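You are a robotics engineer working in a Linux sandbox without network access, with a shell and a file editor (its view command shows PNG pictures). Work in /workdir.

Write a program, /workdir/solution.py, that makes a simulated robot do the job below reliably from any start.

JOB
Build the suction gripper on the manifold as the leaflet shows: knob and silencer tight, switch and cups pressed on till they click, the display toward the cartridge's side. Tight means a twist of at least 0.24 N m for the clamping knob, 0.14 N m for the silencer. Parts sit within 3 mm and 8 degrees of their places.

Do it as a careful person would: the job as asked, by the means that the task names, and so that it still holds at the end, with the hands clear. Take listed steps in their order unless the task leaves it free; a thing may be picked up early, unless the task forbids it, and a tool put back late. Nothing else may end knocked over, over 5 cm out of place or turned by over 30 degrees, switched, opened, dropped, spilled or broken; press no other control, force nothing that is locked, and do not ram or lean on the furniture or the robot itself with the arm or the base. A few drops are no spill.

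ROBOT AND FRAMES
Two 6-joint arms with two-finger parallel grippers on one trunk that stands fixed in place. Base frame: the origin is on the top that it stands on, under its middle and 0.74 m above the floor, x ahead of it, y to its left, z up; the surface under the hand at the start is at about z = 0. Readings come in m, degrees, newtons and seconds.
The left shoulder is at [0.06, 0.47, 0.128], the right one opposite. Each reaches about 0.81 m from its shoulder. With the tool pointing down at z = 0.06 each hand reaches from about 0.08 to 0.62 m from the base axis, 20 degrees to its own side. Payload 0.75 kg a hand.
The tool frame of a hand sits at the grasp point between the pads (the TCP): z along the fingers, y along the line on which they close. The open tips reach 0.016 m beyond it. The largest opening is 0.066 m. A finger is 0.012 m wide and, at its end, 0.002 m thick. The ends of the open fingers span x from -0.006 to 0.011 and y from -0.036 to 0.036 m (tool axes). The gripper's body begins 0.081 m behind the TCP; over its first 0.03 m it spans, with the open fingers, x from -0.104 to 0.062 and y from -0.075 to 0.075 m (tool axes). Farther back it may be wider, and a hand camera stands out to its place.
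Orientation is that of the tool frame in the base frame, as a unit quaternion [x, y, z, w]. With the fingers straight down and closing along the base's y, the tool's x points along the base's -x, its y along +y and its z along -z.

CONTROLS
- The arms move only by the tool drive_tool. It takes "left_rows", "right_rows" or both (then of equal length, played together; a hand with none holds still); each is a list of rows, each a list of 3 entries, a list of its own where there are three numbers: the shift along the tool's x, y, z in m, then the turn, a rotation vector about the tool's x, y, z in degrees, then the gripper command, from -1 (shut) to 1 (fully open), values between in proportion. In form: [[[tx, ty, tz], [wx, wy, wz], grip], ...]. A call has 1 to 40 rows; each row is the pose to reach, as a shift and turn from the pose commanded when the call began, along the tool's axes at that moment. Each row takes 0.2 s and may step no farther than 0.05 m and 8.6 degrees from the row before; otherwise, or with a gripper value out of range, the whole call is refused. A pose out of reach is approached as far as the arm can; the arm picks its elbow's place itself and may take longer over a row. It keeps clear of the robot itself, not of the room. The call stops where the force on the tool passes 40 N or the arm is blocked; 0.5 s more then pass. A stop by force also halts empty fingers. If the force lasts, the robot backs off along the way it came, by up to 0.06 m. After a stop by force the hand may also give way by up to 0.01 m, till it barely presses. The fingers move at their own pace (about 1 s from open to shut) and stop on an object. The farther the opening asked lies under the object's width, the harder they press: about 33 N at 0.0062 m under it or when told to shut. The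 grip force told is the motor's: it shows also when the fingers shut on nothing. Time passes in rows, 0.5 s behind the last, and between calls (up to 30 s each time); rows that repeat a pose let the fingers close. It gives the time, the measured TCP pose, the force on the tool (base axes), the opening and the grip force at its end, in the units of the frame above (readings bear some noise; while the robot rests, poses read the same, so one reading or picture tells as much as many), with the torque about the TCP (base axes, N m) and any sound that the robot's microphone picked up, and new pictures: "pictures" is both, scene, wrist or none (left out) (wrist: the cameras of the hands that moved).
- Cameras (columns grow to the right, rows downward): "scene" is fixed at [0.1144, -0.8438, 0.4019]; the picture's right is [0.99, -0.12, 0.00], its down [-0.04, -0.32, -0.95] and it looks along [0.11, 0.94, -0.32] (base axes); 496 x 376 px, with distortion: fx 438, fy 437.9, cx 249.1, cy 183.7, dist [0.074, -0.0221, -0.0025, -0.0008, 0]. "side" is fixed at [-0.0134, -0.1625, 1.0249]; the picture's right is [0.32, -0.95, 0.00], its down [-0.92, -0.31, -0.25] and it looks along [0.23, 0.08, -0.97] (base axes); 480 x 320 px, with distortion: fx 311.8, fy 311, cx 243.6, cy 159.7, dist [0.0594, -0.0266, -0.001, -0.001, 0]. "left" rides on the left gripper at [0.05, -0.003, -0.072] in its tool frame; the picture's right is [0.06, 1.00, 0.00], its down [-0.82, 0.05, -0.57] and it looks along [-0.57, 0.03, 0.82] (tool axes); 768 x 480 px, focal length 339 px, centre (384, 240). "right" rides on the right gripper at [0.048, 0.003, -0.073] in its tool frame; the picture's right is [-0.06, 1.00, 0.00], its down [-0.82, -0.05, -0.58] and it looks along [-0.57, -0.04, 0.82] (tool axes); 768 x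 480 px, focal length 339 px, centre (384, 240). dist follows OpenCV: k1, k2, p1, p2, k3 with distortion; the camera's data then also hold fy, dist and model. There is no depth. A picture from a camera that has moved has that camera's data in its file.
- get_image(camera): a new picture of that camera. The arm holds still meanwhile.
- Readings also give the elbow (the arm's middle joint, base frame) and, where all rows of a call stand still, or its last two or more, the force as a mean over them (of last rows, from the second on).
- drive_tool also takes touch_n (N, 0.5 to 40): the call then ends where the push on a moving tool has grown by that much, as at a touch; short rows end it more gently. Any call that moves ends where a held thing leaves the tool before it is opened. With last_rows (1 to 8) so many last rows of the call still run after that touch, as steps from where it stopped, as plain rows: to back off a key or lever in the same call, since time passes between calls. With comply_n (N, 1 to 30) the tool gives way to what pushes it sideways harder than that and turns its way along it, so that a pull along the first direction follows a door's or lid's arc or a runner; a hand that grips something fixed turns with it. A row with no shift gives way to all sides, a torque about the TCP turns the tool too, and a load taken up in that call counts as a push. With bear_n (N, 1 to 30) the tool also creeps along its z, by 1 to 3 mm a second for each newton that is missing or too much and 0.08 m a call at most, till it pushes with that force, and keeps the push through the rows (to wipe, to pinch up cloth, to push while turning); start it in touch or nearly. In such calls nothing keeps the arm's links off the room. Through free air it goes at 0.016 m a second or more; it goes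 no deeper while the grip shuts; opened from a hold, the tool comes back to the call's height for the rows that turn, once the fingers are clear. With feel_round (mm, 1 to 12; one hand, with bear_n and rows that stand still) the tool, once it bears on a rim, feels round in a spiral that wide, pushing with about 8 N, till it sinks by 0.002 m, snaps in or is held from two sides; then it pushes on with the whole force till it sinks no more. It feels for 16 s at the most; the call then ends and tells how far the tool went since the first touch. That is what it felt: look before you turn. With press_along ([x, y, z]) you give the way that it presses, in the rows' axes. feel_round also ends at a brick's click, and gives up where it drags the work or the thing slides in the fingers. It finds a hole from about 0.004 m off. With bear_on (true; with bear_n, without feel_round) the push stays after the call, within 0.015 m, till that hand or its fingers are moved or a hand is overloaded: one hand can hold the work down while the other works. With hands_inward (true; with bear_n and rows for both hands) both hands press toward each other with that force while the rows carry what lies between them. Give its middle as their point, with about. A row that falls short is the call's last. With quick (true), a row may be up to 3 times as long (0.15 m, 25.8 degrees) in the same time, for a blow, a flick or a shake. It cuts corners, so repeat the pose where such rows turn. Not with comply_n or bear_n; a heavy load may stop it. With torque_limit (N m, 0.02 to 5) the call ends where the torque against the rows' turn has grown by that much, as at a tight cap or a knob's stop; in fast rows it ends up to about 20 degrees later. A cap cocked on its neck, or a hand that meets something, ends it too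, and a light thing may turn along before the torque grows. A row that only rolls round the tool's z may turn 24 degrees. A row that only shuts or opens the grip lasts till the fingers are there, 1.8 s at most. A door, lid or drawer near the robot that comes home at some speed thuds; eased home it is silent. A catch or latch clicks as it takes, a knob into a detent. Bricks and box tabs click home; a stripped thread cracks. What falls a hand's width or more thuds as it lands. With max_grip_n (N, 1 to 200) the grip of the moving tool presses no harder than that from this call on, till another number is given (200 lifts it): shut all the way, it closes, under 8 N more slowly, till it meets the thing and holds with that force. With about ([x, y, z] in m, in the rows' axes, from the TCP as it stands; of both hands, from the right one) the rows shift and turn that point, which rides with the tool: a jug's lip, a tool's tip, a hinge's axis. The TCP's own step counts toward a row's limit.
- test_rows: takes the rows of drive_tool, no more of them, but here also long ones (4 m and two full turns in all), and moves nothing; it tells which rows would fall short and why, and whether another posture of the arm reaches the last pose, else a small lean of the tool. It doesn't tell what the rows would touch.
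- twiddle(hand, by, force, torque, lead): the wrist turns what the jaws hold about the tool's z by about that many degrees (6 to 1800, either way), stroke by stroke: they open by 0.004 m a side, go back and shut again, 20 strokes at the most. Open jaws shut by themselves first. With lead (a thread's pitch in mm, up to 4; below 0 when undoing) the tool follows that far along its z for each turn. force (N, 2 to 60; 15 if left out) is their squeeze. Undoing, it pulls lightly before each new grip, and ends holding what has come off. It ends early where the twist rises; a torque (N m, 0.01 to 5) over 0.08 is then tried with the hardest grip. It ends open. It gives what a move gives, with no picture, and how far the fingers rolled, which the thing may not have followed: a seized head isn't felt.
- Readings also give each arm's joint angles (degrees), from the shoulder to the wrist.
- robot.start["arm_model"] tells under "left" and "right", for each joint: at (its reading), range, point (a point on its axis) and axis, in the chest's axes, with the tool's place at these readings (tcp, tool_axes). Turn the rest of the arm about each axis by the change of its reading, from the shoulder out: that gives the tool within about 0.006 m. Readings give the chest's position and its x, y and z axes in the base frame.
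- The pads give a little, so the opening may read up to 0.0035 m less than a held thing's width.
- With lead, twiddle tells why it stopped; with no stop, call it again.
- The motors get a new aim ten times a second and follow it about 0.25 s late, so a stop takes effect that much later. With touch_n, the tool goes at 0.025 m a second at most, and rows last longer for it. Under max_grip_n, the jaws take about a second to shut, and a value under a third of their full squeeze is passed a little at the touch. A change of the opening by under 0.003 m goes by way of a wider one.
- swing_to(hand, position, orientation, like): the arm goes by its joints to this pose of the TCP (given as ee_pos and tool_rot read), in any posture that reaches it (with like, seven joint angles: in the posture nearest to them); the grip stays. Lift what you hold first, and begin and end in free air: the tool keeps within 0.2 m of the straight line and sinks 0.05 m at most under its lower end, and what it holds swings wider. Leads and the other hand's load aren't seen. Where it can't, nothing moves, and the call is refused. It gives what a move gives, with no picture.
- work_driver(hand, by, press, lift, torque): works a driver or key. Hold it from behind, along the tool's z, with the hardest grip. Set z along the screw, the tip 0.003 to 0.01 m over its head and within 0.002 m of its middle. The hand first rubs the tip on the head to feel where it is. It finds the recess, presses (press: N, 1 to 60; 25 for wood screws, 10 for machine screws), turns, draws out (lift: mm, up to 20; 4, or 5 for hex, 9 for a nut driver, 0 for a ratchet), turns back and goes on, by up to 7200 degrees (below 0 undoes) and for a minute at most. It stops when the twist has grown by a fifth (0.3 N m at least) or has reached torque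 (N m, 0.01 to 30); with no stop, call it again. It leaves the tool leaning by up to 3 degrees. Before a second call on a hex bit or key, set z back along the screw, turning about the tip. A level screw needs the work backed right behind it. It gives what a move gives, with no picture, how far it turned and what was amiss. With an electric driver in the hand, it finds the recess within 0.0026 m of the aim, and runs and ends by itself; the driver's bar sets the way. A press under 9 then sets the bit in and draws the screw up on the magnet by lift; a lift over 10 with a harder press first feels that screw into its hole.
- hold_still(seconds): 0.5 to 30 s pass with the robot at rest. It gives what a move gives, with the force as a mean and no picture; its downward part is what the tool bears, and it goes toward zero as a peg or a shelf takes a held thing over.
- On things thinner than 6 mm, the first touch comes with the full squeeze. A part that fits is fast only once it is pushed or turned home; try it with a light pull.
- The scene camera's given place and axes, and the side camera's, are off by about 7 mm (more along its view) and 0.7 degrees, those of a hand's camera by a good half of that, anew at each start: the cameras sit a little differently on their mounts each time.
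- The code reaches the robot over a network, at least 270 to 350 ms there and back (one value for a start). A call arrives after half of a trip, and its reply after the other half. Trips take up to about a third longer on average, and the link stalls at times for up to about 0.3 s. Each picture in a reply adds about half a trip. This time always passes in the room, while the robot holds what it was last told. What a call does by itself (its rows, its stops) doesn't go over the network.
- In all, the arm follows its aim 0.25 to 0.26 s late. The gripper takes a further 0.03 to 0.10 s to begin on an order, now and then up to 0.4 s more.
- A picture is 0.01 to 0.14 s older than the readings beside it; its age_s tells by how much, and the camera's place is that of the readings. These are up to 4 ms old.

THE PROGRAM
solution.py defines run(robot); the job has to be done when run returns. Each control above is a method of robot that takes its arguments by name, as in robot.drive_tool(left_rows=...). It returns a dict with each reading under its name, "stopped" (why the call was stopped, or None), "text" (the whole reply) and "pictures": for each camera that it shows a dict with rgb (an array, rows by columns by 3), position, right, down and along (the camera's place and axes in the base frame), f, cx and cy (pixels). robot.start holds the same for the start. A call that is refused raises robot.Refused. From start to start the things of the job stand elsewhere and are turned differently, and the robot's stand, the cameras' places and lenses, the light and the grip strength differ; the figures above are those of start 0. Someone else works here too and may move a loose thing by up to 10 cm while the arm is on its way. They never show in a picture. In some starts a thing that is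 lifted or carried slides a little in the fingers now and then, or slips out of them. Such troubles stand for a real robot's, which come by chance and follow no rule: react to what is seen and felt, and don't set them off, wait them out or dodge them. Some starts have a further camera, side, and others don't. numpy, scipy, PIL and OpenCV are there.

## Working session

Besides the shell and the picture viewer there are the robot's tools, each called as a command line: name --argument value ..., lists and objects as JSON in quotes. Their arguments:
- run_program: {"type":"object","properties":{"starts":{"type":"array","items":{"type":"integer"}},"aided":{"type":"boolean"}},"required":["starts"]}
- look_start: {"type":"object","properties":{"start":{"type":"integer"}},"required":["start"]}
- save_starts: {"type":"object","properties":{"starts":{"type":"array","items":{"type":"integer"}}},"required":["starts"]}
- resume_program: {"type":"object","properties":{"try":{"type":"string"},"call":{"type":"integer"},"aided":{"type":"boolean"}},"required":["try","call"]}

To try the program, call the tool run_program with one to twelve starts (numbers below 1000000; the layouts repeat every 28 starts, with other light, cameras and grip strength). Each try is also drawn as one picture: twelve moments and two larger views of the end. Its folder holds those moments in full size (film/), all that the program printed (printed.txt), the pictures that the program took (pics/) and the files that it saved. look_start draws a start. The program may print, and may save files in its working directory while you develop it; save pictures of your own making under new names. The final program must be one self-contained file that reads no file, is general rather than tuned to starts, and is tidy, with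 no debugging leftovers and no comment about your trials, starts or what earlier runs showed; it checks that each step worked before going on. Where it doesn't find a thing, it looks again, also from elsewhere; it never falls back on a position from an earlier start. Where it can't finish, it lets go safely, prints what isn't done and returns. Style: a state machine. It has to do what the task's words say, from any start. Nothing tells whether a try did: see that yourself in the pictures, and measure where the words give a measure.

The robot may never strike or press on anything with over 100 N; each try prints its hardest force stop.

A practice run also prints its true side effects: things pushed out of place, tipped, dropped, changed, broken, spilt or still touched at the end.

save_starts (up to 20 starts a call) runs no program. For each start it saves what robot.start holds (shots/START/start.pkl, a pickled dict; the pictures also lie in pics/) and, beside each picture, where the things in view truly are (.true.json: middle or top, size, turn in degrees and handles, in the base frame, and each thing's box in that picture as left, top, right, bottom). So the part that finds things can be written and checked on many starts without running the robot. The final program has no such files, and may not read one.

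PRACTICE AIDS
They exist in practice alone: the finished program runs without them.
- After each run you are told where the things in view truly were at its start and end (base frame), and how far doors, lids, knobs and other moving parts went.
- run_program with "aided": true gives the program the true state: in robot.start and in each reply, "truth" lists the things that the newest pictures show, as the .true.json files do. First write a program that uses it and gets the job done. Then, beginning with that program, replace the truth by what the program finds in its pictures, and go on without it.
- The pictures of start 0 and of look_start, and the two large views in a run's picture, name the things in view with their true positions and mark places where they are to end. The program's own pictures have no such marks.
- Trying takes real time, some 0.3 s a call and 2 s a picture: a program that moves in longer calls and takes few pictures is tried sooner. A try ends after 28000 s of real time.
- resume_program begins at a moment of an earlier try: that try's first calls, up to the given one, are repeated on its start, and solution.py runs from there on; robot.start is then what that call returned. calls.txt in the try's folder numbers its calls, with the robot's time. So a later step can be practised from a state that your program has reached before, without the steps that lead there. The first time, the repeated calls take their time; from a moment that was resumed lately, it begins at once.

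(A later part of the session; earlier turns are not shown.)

```bash
cd /workdir && ls && ls src dev snap && wc -l src/*
```

```text
dev
pics
runs
shots
snap
solution.py
src
start0
v
dev:
a3.py
ba0.py
bias.py
build.py
chaos.py
close.pkl
common.py
creep.py
e1.py
e2.py
e3.py
e4.py
ed.py
ef.py
ends.py
fing.py
flip.py
fr.py
frc.py
harness.py
held.py
ins.py
kin.py
kin2.py
mf.py
mviews.pkl
prof.py
rep.py
rp.py
sb.py
sheet.py
sol.py
sol_old.py
stress.py
t1.py
t10.py
t11.py
t12.py
t13.py
t14.py
t15.py
t16.py
t17.py
t18.py
t19.py
t2.py
t20.py
t21.py
t22.py
t23.py
t24.py
t25.py
t26.py
t27.py
t28.py
t29.py
t3.py
t30.py
t31.py
t32.py
t33.py
t34.py
t35.py
t36.py
t37.py
t38.py
t39.py
t4.py
t40.py
t41.py
t42.py
t43.py
t44.py
t45.py
t46.py
t47.py
t48.py
t49.py
t5.py
t50.py
t6.py
t60.py
t61.py
t62.py
t7.py
t8.py
t9.py
tr.py
x_body.py
x_body2.py
x_drop.py
x_knob.py
x_lib.py
x_noise.py
x_torque.py

snap:
final026.py
final029.py
src015
src017
src019
src021
src025
src026
src029
src034

src:
p0_head.py
p1_geom.py
p2_shapes.py
p3_kin.py
p4_view.py
p5_arm.py
p6_scene.py
p7_plan.py
p8_job.py
    13 src/p0_head.py
    77 src/p1_geom.py
   242 src/p2_shapes.py
   124 src/p3_kin.py
   381 src/p4_view.py
   209 src/p5_arm.py
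   256 src/p6_scene.py
   234 src/p7_plan.py
   491 src/p8_job.py
  2027 total
```

```bash
cd /workdir && cat dev/build.py && cat dev/stress.py && diff -ru snap/src034 src | head -400
```

```text
import sys,glob,re
def source(final=False,extra=None):
    parts=[open(f).read().strip('\n') for f in sorted(glob.glob('/workdir/src/p*.py'))]
    s='\n\n\n'.join(parts)+'\n'
    if final: return ''.join(l for l in s.splitlines(True) if not l.rstrip().endswith('#dbg'))
    s+='\n\n'+open('/workdir/dev/harness.py').read()
    if extra: s+='\n\n'+open(extra).read()
    return s+'\n\nif "run" in globals(): run = _wrap(run)\n'
if __name__=='__main__':
    a=sys.argv[1] if len(sys.argv)>1 else None
    if a=='resume':   # build.py resume RUN CALL [exp.py]
        import pickle,base64
        f=open(sorted(glob.glob(f'/workdir/runs/{sys.argv[2]}'))[-1]+'/notes.pkl','rb'); N=[]
        while True:
            try: N.append(pickle.load(f))
            except Exception: break
        st=[kw for n,k,kw in N if k=='state' and n==int(sys.argv[3])][0]
        body=open(sys.argv[4]).read() if len(sys.argv)>4 else f"def go(job): job.first = job.{st['name']}; job.run()"
        open('/tmp/resume.py','w').write(f"import base64\n{body}\ndef run(robot):\n    go(thaw(base64.b64decode({base64.b64encode(st['job'])!r})))\n"); a='/tmp/resume.py'; print(st['name'])
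    s=source(a=='final',None if a=='final' else a); compile(s,'solution.py','exec'); open('/workdir/solution.py','w').write(s); open('/workdir/dev/sol.py','w').write(source()); print(len(s.splitlines()),'lines')
_stage = {}
_choose, _check = Job.choose, Job.check
def choose(self):
    sc = self.scene
    if sc.open_seats() and not sc.missing():
        kind = sc.open_seats()[0][0]
        if kind is CUP and _stage.get(kind.name, 0) < 5:
            thing = min(sc.loose(kind), key=lambda t: t.pose[2, 2] + length(t.middle - (250, 0, 0)) / 5000)
            if thing.is_overturned:
                _stage[kind.name] = 9; say('FLIPPED', kind.name)
                return _choose(self)
            tilt = (85 if kind is KNOB else 61) if thing.pose[2, 2] > .9 else 147
            terrain = Terrain(sc, sc.solids(thing) + sc.reserved())
            stops = [Stance(kind, shift(*spot) @ turn(z=yaw) @ kind.resting(tilt), self.arms, terrain) for spot in self.planner.free_spots(kind, terrain) for yaw in range(0, 360, 60)]
            start = self.planner.stance(thing, thing.pose, sc.solids(thing))
            self.move = min((Move(thing, self.arms, start, s) for s in stops), key=lambda m: m.cost)
            _stage[kind.name] = _stage.get(kind.name, 0) + 1
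            say('FLIP', kind.name, tilt, self.move.cost, np.array(self.move.info))
            if self.move.cost < 60:
                self.move.may_topple = True
                return self.reach
    return _choose(self)
Job.choose = choose
_drops = {}
_carry = Job.carry
def carry(self):
    move, arm = self.move, self.arm
    rng = np.random.default_rng(int(abs(arm.pose[0, 3]) * 1000))
    if move.tries == 0 and move.seat is not None and (move.kind.name, move.seat) not in _drops:
        _drops[move.kind.name, move.seat] = 1
        if rng.random() < (0.6 if move.kind is CUP else 0.35):
            arm.glide(shift(z=25) @ arm.pose, 10)
            pose = arm.pose.copy(); pose[:2, 3] += rng.uniform(0, 0.8) * (move.goal[:2, 3] - pose[:2, 3]); pose[2, 3] = CLEAR
            arm.travel(pose)
            arm.grip(move.width + 12); arm.grip(0)
            say('DROP', move.kind.name, arm.pose[:3, 3])
            raise Setback('test drop of the ' + move.kind.name)
    return _carry(self)
Job.carry = carry
diff -ru snap/src034/p2_shapes.py src/p2_shapes.py
--- snap/src034/p2_shapes.py	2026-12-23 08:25:35.551491165 +0000
+++ src/p2_shapes.py	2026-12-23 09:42:36.262367089 +0000
@@ -159,7 +159,7 @@
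     lean:   the pitch of the hand against the part that suits best
     swing:  the largest such pitch
     insets: how far the fingertips may reach past the pinch
-    spares: other holds, good only for moving it aside: how far below the pinch, and how wide
+    spares: holds that only serve to move it: how far below the pinch, the width, the least pitch
     """
 
     def __init__(self, name, shape, seats, depth, pinch, sides, rests, spins=range(0, 360, 15),
@@ -174,13 +174,15 @@
         self.lies = np.array([turn(z=yaw) @ rest for rest in self.rests[:4]
                               for yaw in range(0, 360, 15)
                               if abs(rest[2, 2]) < 0.9 or yaw < min(180, 360 / len(spins))])
-        holds = [(yaw, 0, width) for yaw, width in sides.items()] + [(0, *one) for one in spares]
-        grasps = [(yaw, pitch, inset, drop, width) for yaw, drop, width in holds
-                  for pitch in np.arange(-swing, swing + 1, 7.5) for inset in insets]
+        pitches = np.arange(-swing, swing + 1, 7.5)
+        holds = [(yaw, pitch, 0, width) for yaw, width in sides.items() for pitch in pitches]
+        holds += [(0, pitch, drop, width) for drop, width, least in spares
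+                  for pitch in pitches[abs(pitches) >= least]]
+        grasps = [(*hold, inset) for hold in holds for inset in insets]
         middle = shift(x=0 if torque else -2, z=-16)
         self.grasps = np.array([shift(z=-drop) @ tool_pose(pinch, yaw, pitch) @ middle
-                                @ shift(z=inset) for yaw, pitch, inset, drop, _ in grasps])
-        yaws, self.pitches, insets, drops, self.widths = np.array(grasps).T
+                                @ shift(z=inset) for yaw, pitch, drop, _, inset in grasps])
+        yaws, self.pitches, drops, self.widths, insets = np.array(grasps).T
         self.grasp_costs = (8 - insets) / 8 + (insets < 4) + (drops > 0)
         self.mount_costs = ((self.pitches - lean) / 25) ** 2 + (yaws != 0) * 0.5
         if torque:
@@ -199,7 +201,7 @@
                   (50, 74.4, 11, 11, DARK), (74.4, 76, 11, 9.5, DARK)],
                  [(6.2, 0), (11, 50), (9.5, 76)]),
     [shift(18, 0, BORE) @ turn(y=-90)], depth=50, pinch=(0, 0, 63), sides={0: 22},
-    rests=[(86.6,), (180,)], lean=-65, spares=[(28, 16)], force=12)
+    rests=[(86.6,), (180,)], lean=-65, spares=[(28, 16, 60)], force=12)
 CROSS = Kind(
     "cross plate", cross_shape(), [shift(z=TOP) @ turn(z=45)], depth=8, pinch=(31, 0, 7.5),
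     sides={0: 20}, rests=[(0,)], spins=range(0, 360, 90), lean=15, swing=30, insets=(8, 4))
@@ -208,7 +210,7 @@
     turned_shape([(0, 1.8, 14.1, 14.1, GREY), (1.8, 15, 10, 10, DARK), (15, 28, 17.6, 17.6, DARK)],
                  [(14.1, 1.8), (17.6, 15), (17.2, 28), (5.3, 28)]),
     [shift(z=TOP + 12)], depth=7, pinch=(0, 0, 16), sides={0: 36},
-    rests=[(0,), (85,), (180,)], torque=0.24)
+    rests=[(0,), (90,), (78,), (180,)], torque=0.24)
 SILENCER = Kind(
     "silencer",
     turned_shape([(0, 8, 5.6, 5.6, DARK), (8, 16, 12, 12, DARK), (16, 63.5, 12.5, 12.5, WHITE),
@@ -236,5 +238,5 @@
                   (13, 14.9, 14.8, 14.8, GREEN), (14.9, 19.3, 14.8, 10.4, GREEN),
                   (19.3, 25.3, 10.4, 17.1, GREEN)], [(8.15, 0), (14.8, 13), (17.1, 25.3)]),
     [hole @ shift(z=29) for hole in HOLES], depth=9, pinch=(0, 0, 19), sides={0: 33},
-    rests=[(0,), (79,), (180,)], force=22, clicks=True)
+    rests=[(0,), (61,), (180,)], spares=[(11, 30, 110)], force=22, clicks=True)
 KINDS = [CARTRIDGE, CROSS, KNOB, SILENCER, SWITCH, PLUNGER, CUP]
diff -ru snap/src034/p6_scene.py src/p6_scene.py
--- snap/src034/p6_scene.py	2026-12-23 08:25:35.552087887 +0000
+++ src/p6_scene.py	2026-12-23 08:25:35.578687387 +0000
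@@ -27,6 +27,10 @@
     def middle(self):
         return apply(self.pose, self.kind.shape.middle)
 
+    @property
+    def is_overturned(self):
+        return self.pose[2, 2] < -0.9
+
 
 class Scene:
     """What is known about the table."""
diff -ru snap/src034/p7_plan.py src/p7_plan.py
--- snap/src034/p7_plan.py	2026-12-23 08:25:35.551960915 +0000
+++ src/p7_plan.py	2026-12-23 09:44:01.358788598 +0000
@@ -110,7 +110,8 @@
         self.origin, self.goal = start.part_pose(arm, grasp), end.part_pose(arm, grasp)
         self.spin = inverse(thing.pose) @ self.origin
         self.held = inverse(thing.kind.grasps[grasp])
-        self.holding, self.tries, self.turned = False, 0, 0
+        self.holding, self.tries, self.turned, self.best_fit = False, 0, 0, 0.0
+        self.may_topple = thing.is_overturned
         self.info = thing.kind.pitches[grasp], grasp, start.costs[arm, grasp], end.costs[arm, grasp]  #dbg
 
     @property
@@ -118,6 +119,11 @@
         return self.thing.pose @ self.spin @ inverse(self.held)
 
     @property
+    def hover_pose(self):
+        top = apply(self.thing.pose, self.kind.shape.corners)[:, 2].max()
+        return shift(z=top + 22 - self.grasp_pose[2, 3]) @ self.grasp_pose
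+
+    @property
     def pinch(self):
         return apply(self.held, self.kind.pinch)
 
@@ -173,6 +179,8 @@
         terrain = Terrain(self.scene, self.scene.solids(thing) + self.scene.reserved())
         rests = [rest for rest in kind.rests
                  if rest is kind.rests[0] or rest[2, 2] > thing.pose[2, 2] - 0.5]
+        if thing.is_overturned:
+            rests.append(kind.resting(90))
         stops = [Stance(kind, shift(*spot) @ turn(z=yaw) @ rest, self.arms, terrain)
                  for spot in self.free_spots(kind, terrain) for rest in rests
                  for yaw in ([0] if kind.is_round and abs(rest[2, 2]) > 0.9 else range(0, 360, 60))]
@@ -199,6 +207,22 @@
             merit[length(TABLE - spots[-1]) < 90] = 0
         return spots
 
+    def way_in(self, move):
+        """Where the hand stops for its first look: behind the grasp if there is room, else over."""
+        poses = np.array([shift(z=25) @ move.grasp_pose @ shift(z=-55),
+                          shift(z=15) @ move.hover_pose])
+        terrain = Terrain(self.scene, self.scene.solids(move.thing))
+        return poses[terrain.crowding(poses, np.concatenate(hand_points(OPEN))).argmin()]
+
+    def way_out(self, move):
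+        """The level shift, mostly none, after which a picked part can be lifted straight up."""
+        shifts = np.concatenate([heading(np.arange(12) * 30) * far for far in range(0, 50, 10)])
+        poses = np.array([shift(*aside + Z_AXIS * 25) @ move.arm.pose for aside in shifts])
+        points = np.concatenate([apply(move.held, move.kind.shape.corners),
+                                 *hand_points(move.width)])
+        terrain = Terrain(self.scene, self.scene.solids(move.thing))
+        return shifts[(terrain.crowding(poses, points) + length(shifts) / 4).argmin()]
+
     def in_the_way(self, thing):
         """Whether a loose part blocks the build, or could hardly be picked beside it."""
         solids, reserved = self.scene.solids(thing), self.scene.reserved()
diff -ru snap/src034/p8_job.py src/p8_job.py
--- snap/src034/p8_job.py	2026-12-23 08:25:35.552227954 +0000
+++ src/p8_job.py	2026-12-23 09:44:01.359853932 +0000
@@ -177,18 +177,16 @@
             self.forget(self.move.thing, "is not where it was")
 
     def reach(self):
-        move, arm, thing = self.move, self.move.arm, self.move.thing
+        move, arm = self.move, self.move.arm
         self.use(arm)
         self.moves += 1
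         arm.gap = OPEN
-        arm.travel(shift(z=25) @ move.grasp_pose @ shift(z=-55))
+        arm.travel(self.planner.way_in(move))
         self.sighted(16)
-        top = apply(thing.pose, move.kind.shape.corners)[:, 2].max()
-        above = shift(z=top + 22 - move.grasp_pose[2, 3])
         arm.grip(move.width + Stance.PLAY)
-        arm.glide(above @ move.grasp_pose)
+        arm.glide(move.hover_pose)
         self.sighted(8)
-        arm.steer(move.pinch, apply(above @ move.grasp_pose, move.pinch), (2, 2, 4))
+        arm.steer(move.pinch, apply(move.hover_pose, move.pinch), (2, 2, 4))
         return self.grasp
 
     def grasp(self):
@@ -211,10 +209,10 @@
             self.aim()
             return self.tighten if move.kind.torque else self.insert
         self.find_held(arm.look())
-        return self.carry
+        return self.draw_out
 
     def find_held(self, view):
-        """Sees how the part sits in the fingers, in which it may have slid."""
+        """Sees how the part sits in the fingers, in which it may have slid; False if it can't."""
         move = self.move
         if view.opening < move.width / 2:
             raise Setback(f"the {move.kind.name} slipped out of the fingers")
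@@ -225,6 +223,18 @@
             move.held = inverse(view.tool) @ fit.pose
         move.thing.pose = view.tool @ move.held
         TRUE_REPORT(self.scene, move.thing)  #dbg
+        move.best_fit = max(move.best_fit, fit.quality)
+        return fit.quality >= min(move.best_fit / 2, 0.4)
+
+    def draw_out(self):
+        """Draws the picked part aside if the build hangs over it."""
+        move, arm = self.move, self.arm
+        if (aside := self.planner.way_out(move)).any():
+            say('ASIDE', move.kind.name, aside)  #dbg
+            arm.glide(shift(z=12) @ arm.pose, 6)
+            arm.glide(shift(*aside) @ arm.pose, 8)
+            move.origin = shift(*aside) @ move.origin
+        return self.carry
 
     def carry(self):
         move, arm = self.move, self.arm
@@ -245,7 +255,9 @@
     def aim(self):
         """Sees the held part and its seat in one picture."""
         move, view = self.move, self.arm.look()
-        self.find_held(view)
+        if not self.find_held(view):
+            move.tries += 1
+            raise Setback(f"the {move.kind.name} has turned in the fingers")
         seat = self.scene.see_seat(move.kind, move.seat, view)
         spin = bearing((inverse(seat) @ move.goal)[:3, 0])
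         move.goal = seat @ turn(z=spin if move.kind.is_round else 90 * round(spin / 90))
@@ -401,6 +413,10 @@
         """Looks whether the part has stayed where it was put, in doubt from more sides."""
         thing = self.move.thing
         self.arm.grip(OPEN)
+        if self.move.may_topple:
+            self.scene.things.remove(thing)
+            self.lost = thing
+            return self.look_near
         if thing.seat is None:
             self.sighted(12)
         else:
```

```bash
cd /workdir && cat src/p8_job.py
```

```text
# ---------------------------------------------------------------- the state machine


class Job:
    """Each state is a method that does one step, checks it, and returns the next state."""

    SURVEY = ((540, 50, -90), (460, 70, 45), (300, 70, -45), (180, 120, -45), (180, 80, 45),
              (160, 30, 0), (220, 20, -45), (420, 20, 45), (380, 10, 45), (380, -10, 90))
    ROUND_MANIFOLD = ((230, 0, 30), (200, -60, 10), (190, -120, 0), (210, -45, 35), (190, 0, 0),
                      (210, 45, 35), (190, 60, 5), (190, 120, 0))
    ROUND_SWITCH = [(230, yaw, 25) for yaw in (0, 70, 140, 105, -70, -105, -140)]
    PATIENCE, TWIST_ALLOWANCE, DITHER = 7, 0.14, (0, 0, -1.4, 1.4)

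    def __init__(self, robot):
        self.robot = robot
        self.arms = [Arm(robot, side) for side in MIRROR]
        self.scene = Scene(self.arms)
        self.planner = Planner(self.arms, self.scene)
        self.arm, self.move, self.lost, self.views = None, None, None, []
        self.surveys = self.setbacks = self.moves = 0

    def run(self):
        state = self.survey
        state = getattr(self, 'first', state)  #dbg
        while state:
            checkpoint(self, state)  #dbg
            try:
                state = state()
            except (Setback, self.robot.Refused) as setback:
                print(f"Setback: {setback}.")
                say('SETBACK', setback)  #dbg
                self.setbacks += 1
                state = self.recover if self.setbacks < 2 * self.PATIENCE else None
        for kind, number in self.scene.open_seats():
            print(f"Not done: {kind.name} {number + 1} of {len(kind.seats)} is not mounted.")

    # -- looking round

    def use(self, arm):
        """Makes an arm the working one, and parks the other on its own side."""
        if self.arm is not arm:
            other = self.arms[1 - self.arms.index(arm)]
            other.travel(self.overhead(other, 300, 0))
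        self.arm, arm.command_known = arm, False

    def overhead(self, arm, radius, azimuth, yaw=0):
        kinematics = arm.kinematics
        x, y, _ = kinematics.shoulder + heading(kinematics.sign * azimuth) * radius
        return kinematics.within_reach(tool_pose((x, y, 230), kinematics.sign * (azimuth + yaw)))

    def look_at(self, target, viewpoints):
        """Yields pictures of a target, clear of the fingers, from the viewpoints in reach."""
        kinematics = self.arm.kinematics
        azimuth = bearing(target - kinematics.shoulder)
        terrain, hand = Terrain(self.scene, self.scene.solids()), np.concatenate(hand_points(OPEN))
        for distance, yaw, pitch in viewpoints:
            pose = (tool_pose(target, azimuth + yaw, pitch) @ turn(y=-22) @ shift(z=-distance)
                    @ turn(y=22) @ shift(-48, 0, 73))
            for lean in range(0, 60, 2):
                leaned = turned_about(pose, target, -lean * heading(azimuth + 90))
                leaned[2, 3] = max(leaned[2, 3], 150)
                if (kinematics.margin(leaned) > 1 and leaned[2, 2] < -0.7
                        and terrain.crowding(leaned[None], hand) == 0):
                    self.arm.travel(leaned)
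                    yield self.arm.look()
                    break

    def survey(self):
        """Both hands take pictures of the whole table, from other angles at each new try."""
        self.views = []
        for arm in self.arms:
            self.use(arm)
            arm.gap = OPEN
            for radius, azimuth, yaw in self.SURVEY:
                arm.travel(self.overhead(arm, radius, azimuth, wrap(yaw + 80 * self.surveys, 240)))
                self.views.append(arm.look())
                note('view', tag='survey')  #dbg
        self.surveys += 1
        return self.search if self.arm.wood is not None else self.calibrate

    def calibrate(self):
        scene, calibration = self.scene, self.scene.calibration
        for arm in self.arms:
            fits = {view: fit_fingers(view) for view in self.views if view.arm is arm}
            calibration.add_fingers(*max(fits.items(), key=lambda item: item[1].quality))
        calibration.solve()
        for view in self.views:
            view.place()
            if fit := spot_manifold(view):
                calibration.add_manifold(view, fit)
        say('spotted', [s[0].side for s in calibration.sightings])  #dbg
        if not calibration.sightings:
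            return self.survey if self.surveys < 3 else self.finish
        calibration.solve()
        for arm in reversed(self.arms):
            self.use(arm)
            for view in self.look_at(apply(scene.manifold, Z_AXIS * TOP), self.ROUND_MANIFOLD):
                note('view', tag='calib')  #dbg
                self.views.append(view)
                fit = fit_manifold(view, scene.manifold, reaches=(14, 10, 6, 4, 3, 2.5))
                if fit.quality > 0.62 or (fit := spot_manifold(view)):
                    calibration.add_manifold(view, fit)
                    calibration.solve()
        say('calibrated', [s[0].side[0] for s in calibration.sightings], calibration.place, np.array([length(m) for m, _ in calibration.equations()]).round(1))  #dbg
        note('cal', place=calibration.place, cal=[a.kinematics.calibration for a in self.arms], mount=[a.mount for a in self.arms])  #dbg
        for view in self.views:
            view.place()
        for arm in self.arms:
            arm.wood = table_colour([view for view in self.views if view.arm is arm])
        scene.map_borders(self.views)
        return self.search

    def search(self):
        self.scene.search(self.views)
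        self.scene.search_seat(self.views)
        self.scene.map_clutter(self.views)
        TRUE_COMPARE(self.scene)  #dbg
        if not self.scene.missing():
            self.surveys = 0
        return self.choose

    def look_near(self):
        """Looks for a lost thing round the place where it last was."""
        place, self.lost = self.lost.middle * (1, 1, 0), None
        views = list(self.look_at(place, [(300, yaw, 0) for yaw in (-130, -45, 45, 130)]))
        self.scene.search(views)
        self.scene.search_seat(views)
        self.scene.search(views, TOP)
        TRUE_COMPARE(self.scene)  #dbg
        return self.choose

    def inspect(self):
        """Looks at the switch from the side until its display shows; failing that, moves it."""
        switch, views = self.scene.loose(SWITCH)[0], []
        self.use(min(self.arms, key=lambda arm: length(arm.kinematics.shoulder - switch.middle)))
        for view in self.look_at(switch.middle, self.ROUND_SWITCH):
            if self.scene.sight(switch, [view], 12):
                views.append(view)
                self.scene.find_display(switch, views)
                if switch.side_known and len(views) > 1:
                    return self.choose
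        switch.side_known = False
        self.move = views and self.planner.next_move(switch, 0, may_mount=False)
        if not self.move:
            self.forget(switch, "did not show its display")
        return self.reach

    def choose(self):
        """Plans the next move, in the order of the leaflet."""
        scene, planner, self.move = self.scene, self.planner, None
        if not scene.open_seats():
            return self.review
        kind, number = scene.open_seats()[0]
        if self.setbacks < self.PATIENCE and scene.missing():
            if self.surveys < (2 if scene.loose(kind) else 4):
                return self.survey
        if self.setbacks >= self.PATIENCE or self.moves > 70 or not scene.loose(kind):
            return self.finish
        if not all(thing.side_known for thing in scene.loose(kind)):
            return self.inspect
        clearings = (planner.next_move(thing, 0, may_mount=False) for thing in scene.loose()
                     if thing.kind is not kind and not scene.mounted(CROSS, 0)
                     and planner.in_the_way(thing))
        moves = (planner.next_move(thing, number) for thing in scene.loose(kind))
        self.move = next(filter(None, clearings), None) or min(
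            filter(None, moves), key=lambda move: (not move.is_begun, move.cost), default=None)
        if not self.move:
            self.forget(scene.loose(kind)[0], "lies where no hand can take it")
        say('PLAN', self.move.thing.kind.name, self.move.arm.side, 'seat', self.move.seat, 'cost', self.move.cost, np.array(self.move.info), 'from', self.move.thing.middle, 'to', self.move.goal[:3, 3])  #dbg
        return self.reach

    # -- picking and carrying

    def sighted(self, reach):
        """Looks at the thing that is to be picked; forgets it if it is no longer there."""
        if not self.scene.sight(self.move.thing, [self.arm.look()], reach):
            self.forget(self.move.thing, "is not where it was")

    def reach(self):
        move, arm = self.move, self.move.arm
        self.use(arm)
        self.moves += 1
        arm.gap = OPEN
        arm.travel(self.planner.way_in(move))
        self.sighted(16)
        arm.grip(move.width + Stance.PLAY)
        arm.glide(move.hover_pose)
        self.sighted(8)
        arm.steer(move.pinch, apply(move.hover_pose, move.pinch), (2, 2, 4))
        return self.grasp

    def grasp(self):
        move, arm, thing = self.move, self.arm, self.move.thing
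        arm.glide(shift(z=3) @ move.grasp_pose, 10)
        self.sighted(5)
        arm.steer(move.pinch, apply(move.grasp_pose, move.pinch), (0.9, 0.9, 1.3))
        move.origin = thing.pose @ move.spin
        move.held = inverse(arm.pose) @ move.origin
        axis = move.held[:3, 2]
        move.held = turned_about(move.held, move.pinch, rotation_between(axis, axis * (1, 0, 1)))
        move.held[1, 3] -= move.pinch[1]
        arm.heard = ""
        arm.grip(0, max_grip_n=200)
        say('gripped', arm.opening, move.width)  #dbg
        if not -4.5 < arm.opening - move.width < 1:
            raise Setback(f"the fingers did not close well on the {move.kind.name}")
        move.holding = True
        if move.is_begun:
            self.aim()
            return self.tighten if move.kind.torque else self.insert
        self.find_held(arm.look())
        return self.draw_out

    def find_held(self, view):
        """Sees how the part sits in the fingers, in which it may have slid; False if it can't."""
        move = self.move
        if view.opening < move.width / 2:
            raise Setback(f"the {move.kind.name} slipped out of the fingers")
        fit = fit_held(view, move.kind, view.tool @ move.held)
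        say('held', fit.quality, fit.count, to_twist(shift(*-move.pinch) @ inverse(view.tool) @ fit.pose @ inverse(move.held) @ shift(*move.pinch)), 'open', view.opening)  #dbg
        note('view', tag='held', things=[(move.kind.name, fit.pose)], prior=view.tool @ move.held)  #dbg
        if fit.quality > 0.4:
            move.held = inverse(view.tool) @ fit.pose
        move.thing.pose = view.tool @ move.held
        TRUE_REPORT(self.scene, move.thing)  #dbg
        move.best_fit = max(move.best_fit, fit.quality)
        return fit.quality >= min(move.best_fit / 2, 0.4)

    def draw_out(self):
        """Draws the picked part aside if the build hangs over it."""
        move, arm = self.move, self.arm
        if (aside := self.planner.way_out(move)).any():
            say('ASIDE', move.kind.name, aside)  #dbg
            arm.glide(shift(z=12) @ arm.pose, 6)
            arm.glide(shift(*aside) @ arm.pose, 8)
            move.origin = shift(*aside) @ move.origin
        return self.carry

    def carry(self):
        move, arm = self.move, self.arm
        arm.glide(shift(z=25) @ arm.pose, 10)
        arm.travel(move.tool_at(move.depth + 25))
        return self.set_down if move.seat is None else self.align

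    def set_down(self):
        move, arm = self.move, self.arm
        self.find_held(arm.look())
        arm.glide(move.tool_at(5), 8)
        arm.steer(move.foot, move.goal[:3, 3] - Z_AXIS * 0.7, (5, 5, 0.9), tries=3)
        move.thing.pose = shift(*(apply(arm.pose, move.foot) - move.goal[:3, 3])[:2]) @ move.goal
        return self.release

    # -- mounting

    def aim(self):
        """Sees the held part and its seat in one picture."""
        move, view = self.move, self.arm.look()
        if not self.find_held(view):
            move.tries += 1
            raise Setback(f"the {move.kind.name} has turned in the fingers")
        seat = self.scene.see_seat(move.kind, move.seat, view)
        spin = bearing((inverse(seat) @ move.goal)[:3, 0])
        move.goal = seat @ turn(z=spin if move.kind.is_round else 90 * round(spin / 90))

    def align(self):
        """Brings the held part in line with its seat, just short of touching it."""
        move, arm, way = self.move, self.arm, abs(self.move.way)
        self.aim()
        arm.glide(move.tool_at(move.depth + 8), 6)
        arm.steer(move.foot, apply(move.goal, Z_AXIS * (move.depth + 7)), 1.2 + 1.5 * way)
        self.aim()
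        least_sure = unit(np.cross(arm.pose[:3, 1], move.way))
        target = apply(move.goal, Z_AXIS * (move.depth + 3.5))
        target += least_sure * self.DITHER[move.tries]
        for tolerance in (0.9, 1.2, 2):
            arm.steer(move.foot, target, 0.5 + 1.2 * way, tries=12, until=self.on_thread)
            arm.relax()
            self.report('aligned')  #dbg
            miss = (target - apply(arm.pose, move.foot)) * (1 - way)
            if length(miss) < tolerance or self.on_thread():
                return self.insert
        raise Setback(f"the {move.kind.name} did not come in line with its seat")
    def report(self, text):  #dbg
        say(text, to_twist(inverse(self.move.goal) @ self.arm.pose @ self.move.held), 'F', self.arm.force, 'open', self.arm.opening)  #dbg

    def offset(self):
        """Where the held part's foot is, seen from its seat."""
        return apply(inverse(self.move.goal) @ self.arm.pose, self.move.foot)

    def height(self):
        """How far the held part is from its seat, along its way in."""
        return self.offset()[2]

    def on_thread(self):
        """Whether the held part has a thread and has dipped into its mate."""
        return self.move.kind.torque and self.height() < self.move.depth - 0.8

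    def push(self, distance, force, rows=3):
        """Sends the held part on toward its seat, and adds a force to that."""
        arm, foot, way = self.arm, self.move.foot, -self.move.goal[:3, 2]
        change = arm.step_for(way * distance, foot) + arm.strain_for(way * force, foot)
        arm.ramp(change, rows)
        self.report('pushed %.1f %.1f' % (distance, force))  #dbg

    def wiggle(self, force):
        """Pushes the part's foot round to all sides, so that it slips off a rim."""
        move, arm = self.move, self.arm
        ways = heading(np.arange(10) * 45.0) @ move.goal[:3, :3].T
        strains = [arm.strain_for(way * force, move.foot) for way in ways]
        arm.drive([*(arm.command + strains), arm.command])
        self.report('wiggled')  #dbg

    def insert(self):
        """Sets the part into the mouth of its seat, with a light push."""
        kind = self.move.kind
        entered = kind.depth - (0.8 if kind.torque else 3.5)
        self.push(max(0, self.height() - kind.depth + 6), 2, 3)
        for force in (2.5, 4, 5.5):
            if self.height() > entered and "snap" not in self.arm.heard:
                self.wiggle(force)
        if self.height() > entered + 1 and "snap" not in self.arm.heard:
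            raise Setback(f"the {kind.name} did not find its way in")
        if kind.torque and length(self.offset()[:2]) > 2.5 + self.move.tries:
            raise Setback(f"the {kind.name} sits beside its thread")
        return self.screw if kind.torque else self.slide if kind is CARTRIDGE else self.press

    def slide(self):
        """Slides the cartridge along its bore, shaking it free where it jams."""
        move, arm, jams = self.move, self.arm, 0
        while (before := self.height()) > 4:
            target = move.tool_at(max(0, before - 12))
            change = arm.kinematics.readings_for(target) - arm.kinematics.readings_for(arm.pose)
            arm.ramp(change * (0.5 if jams else 1), 3)
            self.report('slid')  #dbg
            if self.height() > before - 2:
                self.wiggle(5)
            jams = jams + 1 if self.height() > before - 2 else 0
            if jams > 3:
                raise Setback("the cartridge jammed in its bore")
        return self.press

    def press(self):
        """Presses the part home, harder step by step, and checks how deep it sits."""
        arm, kind = self.arm, self.move.kind
        if kind is not CARTRIDGE:
            self.push(kind.depth - 6, 0, 2)
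        for _ in range(round(kind.force / 5)):
            if "snap" in arm.heard:
                break
            self.push(0, 5, 2)
            if "snap" not in arm.heard and (kind.clicks or self.height() > 2):
                self.wiggle(3)
        if "snap" not in arm.heard if kind.clicks else kind.force and self.height() > 4:
            raise Setback(f"the {kind.name} did not go home")
        return self.release

    def screw(self):
        """Turns the part by one stroke, a short one if the wrist's axis is not the screw's."""
        move, arm = self.move, self.arm
        if move.turned > 2100:
            raise Setback(f"the {move.kind.name} did not get tight")
        in_line = angle_between(-arm.pose[:3, 2], move.way) < 4 and abs(move.pinch[0]) < 3
        stroke = min(280 if in_line else 100 if move.turned else 45, 140 - arm.rolled)
        arm.relax(-1.5 * move.way)
        snug = arm.roll(stroke, 8, torque_limit=0.12)
        self.regrip(-105 if snug else -140)
        move.turned += max(stroke, 45)
        return self.tighten if snug else self.screw

    def regrip(self, roll):
        """Lets go of a part on its thread, rolls the wrist back and takes it on its axis."""
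        move, arm, kind = self.move, self.arm, self.move.kind
        arm.grip(move.width + Stance.PLAY)
        arm.roll(roll - arm.rolled, 23)
        move.held, target = inverse(kind.grasps[kind.pitches == 0][0]), kind.pinch + Z_AXIS * 2
        if not move.turned or arm.joints[2] < STEADY_ELBOW - 3:
            upright = turn(*rotation_between(-arm.pose[:3, 2], move.way)) @ arm.pose
            arm.glide(shift(*apply(move.goal, target) - apply(upright, move.pinch)) @ upright)
        arm.steer(move.pinch, apply(move.goal, target), (0.9, 0.9, 2.2))
        arm.grip(0)
        say('  regrip', arm.opening, angle_between(-arm.pose[:3, 2], move.way))  #dbg
        if arm.opening < move.width - 6:
            raise Setback(f"the {kind.name} has left its thread")

    def tighten(self):
        """Turns on in small steps till the wrist shows the twist and an allowance for friction."""
        arm, twists = self.arm, [0.0, 0.0]
        arm.relax()
        _S['log'].truth and (arm.look(), say('YAW', [t['yaw'] for t in true_things(self.move.kind.name)]))  #dbg
        for _ in range(18):
            arm.roll(2.5, 3)
            twists.append(arm.twist)
            if np.mean(twists[-3:]) > self.move.kind.torque + self.TWIST_ALLOWANCE:
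                say('TIGHT', self.move.kind.name, np.array(twists), self.move.turned)  #dbg
                return self.release
            if len(twists) > 8 and np.mean(twists[-6:]) < 0.11:
                break
        return self.screw

    def release(self):
        move, arm, thing = self.move, self.arm, self.move.thing
        if move.seat is not None:
            thing.seat, thing.pose = move.seat, self.scene.seat(move.kind, move.seat)
        move.holding = False
        arm.relax()
        self.report('eased')  #dbg
        arm.grip(move.width + Stance.PLAY)
        self.report('let go')  #dbg
        arm.glide(shift(z=65) @ arm.pose)
        return self.check

    def check(self):
        """Looks whether the part has stayed where it was put, in doubt from more sides."""
        thing = self.move.thing
        self.arm.grip(OPEN)
        if self.move.may_topple:
            self.scene.things.remove(thing)
            self.lost = thing
            return self.look_near
        if thing.seat is None:
            self.sighted(12)
        else:
            view = self.arm.look()
            if self.scene.mounted(CROSS, 0):
                self.scene.see_cross(view)
            if not self.scene.seat_shows(thing, view):
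                self.verify([thing])
            self.setbacks = 0
        TRUE_REPORT(self.scene, thing)  #dbg
        return self.choose

    def verify(self, things):
        """Looks at the build from several sides, and forgets a part that is not in its seat."""
        top, verdicts = apply(self.scene.manifold, Z_AXIS * 80), []
        for view in self.look_at(top, [(260, yaw, 30) for yaw in (-50, 0, 50)]):
            verdicts.append([self.scene.seat_shows(thing, view) for thing in things])
        for thing, verdict in zip(things, zip(*verdicts)):
            if False in verdict and True not in verdict:
                self.forget(thing, "is not in its seat")

    # -- setbacks and the end

    def forget(self, thing, reason):
        self.scene.things.remove(thing)
        self.lost = thing
        raise Setback(f"the {thing.kind.name} {reason}")

    def recover(self):
        """Tries again with a part that is still held; else lifts the empty hand clear."""
        move, arm = self.move, self.arm
        arm.grip(arm.gap)
        if move and move.holding and arm.gap == 0 and arm.opening > 4 and move.tries < 6:
            move.tries += 1
            return self.back_out
        if move and move.holding:
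            move.thing.pose, move.holding, self.lost = arm.pose @ move.held, False, move.thing
            self.scene.things.remove(move.thing)
        elif move and move.thing in self.scene.loose():
            self.scene.failures.append(move.grasp_pose)
        arm.grip(max(arm.opening, move.width + Stance.PLAY if move else OPEN))
        arm.travel(shift(z=max(0, CLEAR - arm.pose[2, 3])) @ arm.pose)
        arm.gap = OPEN
        return self.look_near if self.lost else self.choose

    def back_out(self):
        """Draws the part off its seat, for a new try or to put it back, unless its thread holds."""
        move, arm = self.move, self.arm
        move.turned = 0
        if length(apply(arm.pose, move.foot) - move.goal[:3, 3]) < move.depth + 20:
            if move.kind.torque and move.seat is not None:
                arm.steer(move.foot, apply(move.goal, Z_AXIS * (move.depth + 6)), 2.5, tries=4)
                self.find_held(arm.look())
                if self.height() < move.depth:
                    self.regrip(-140)
                    return self.screw
            arm.glide(shift(*move.way * (move.depth + 15 - self.height())) @ arm.pose, 8)
        if move.tries >= len(self.DITHER) and move.goal is not move.origin:
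            self.scene.failures.append(move.tool_at(0))
            move.goal, move.seat = move.origin, None
        return self.carry

    def review(self):
        self.verify(self.scene.things)
        return self.finish

    def finish(self):
        self.arm.travel(self.overhead(self.arm, 300, 0))


def run(robot):
    Job(robot).run()
```

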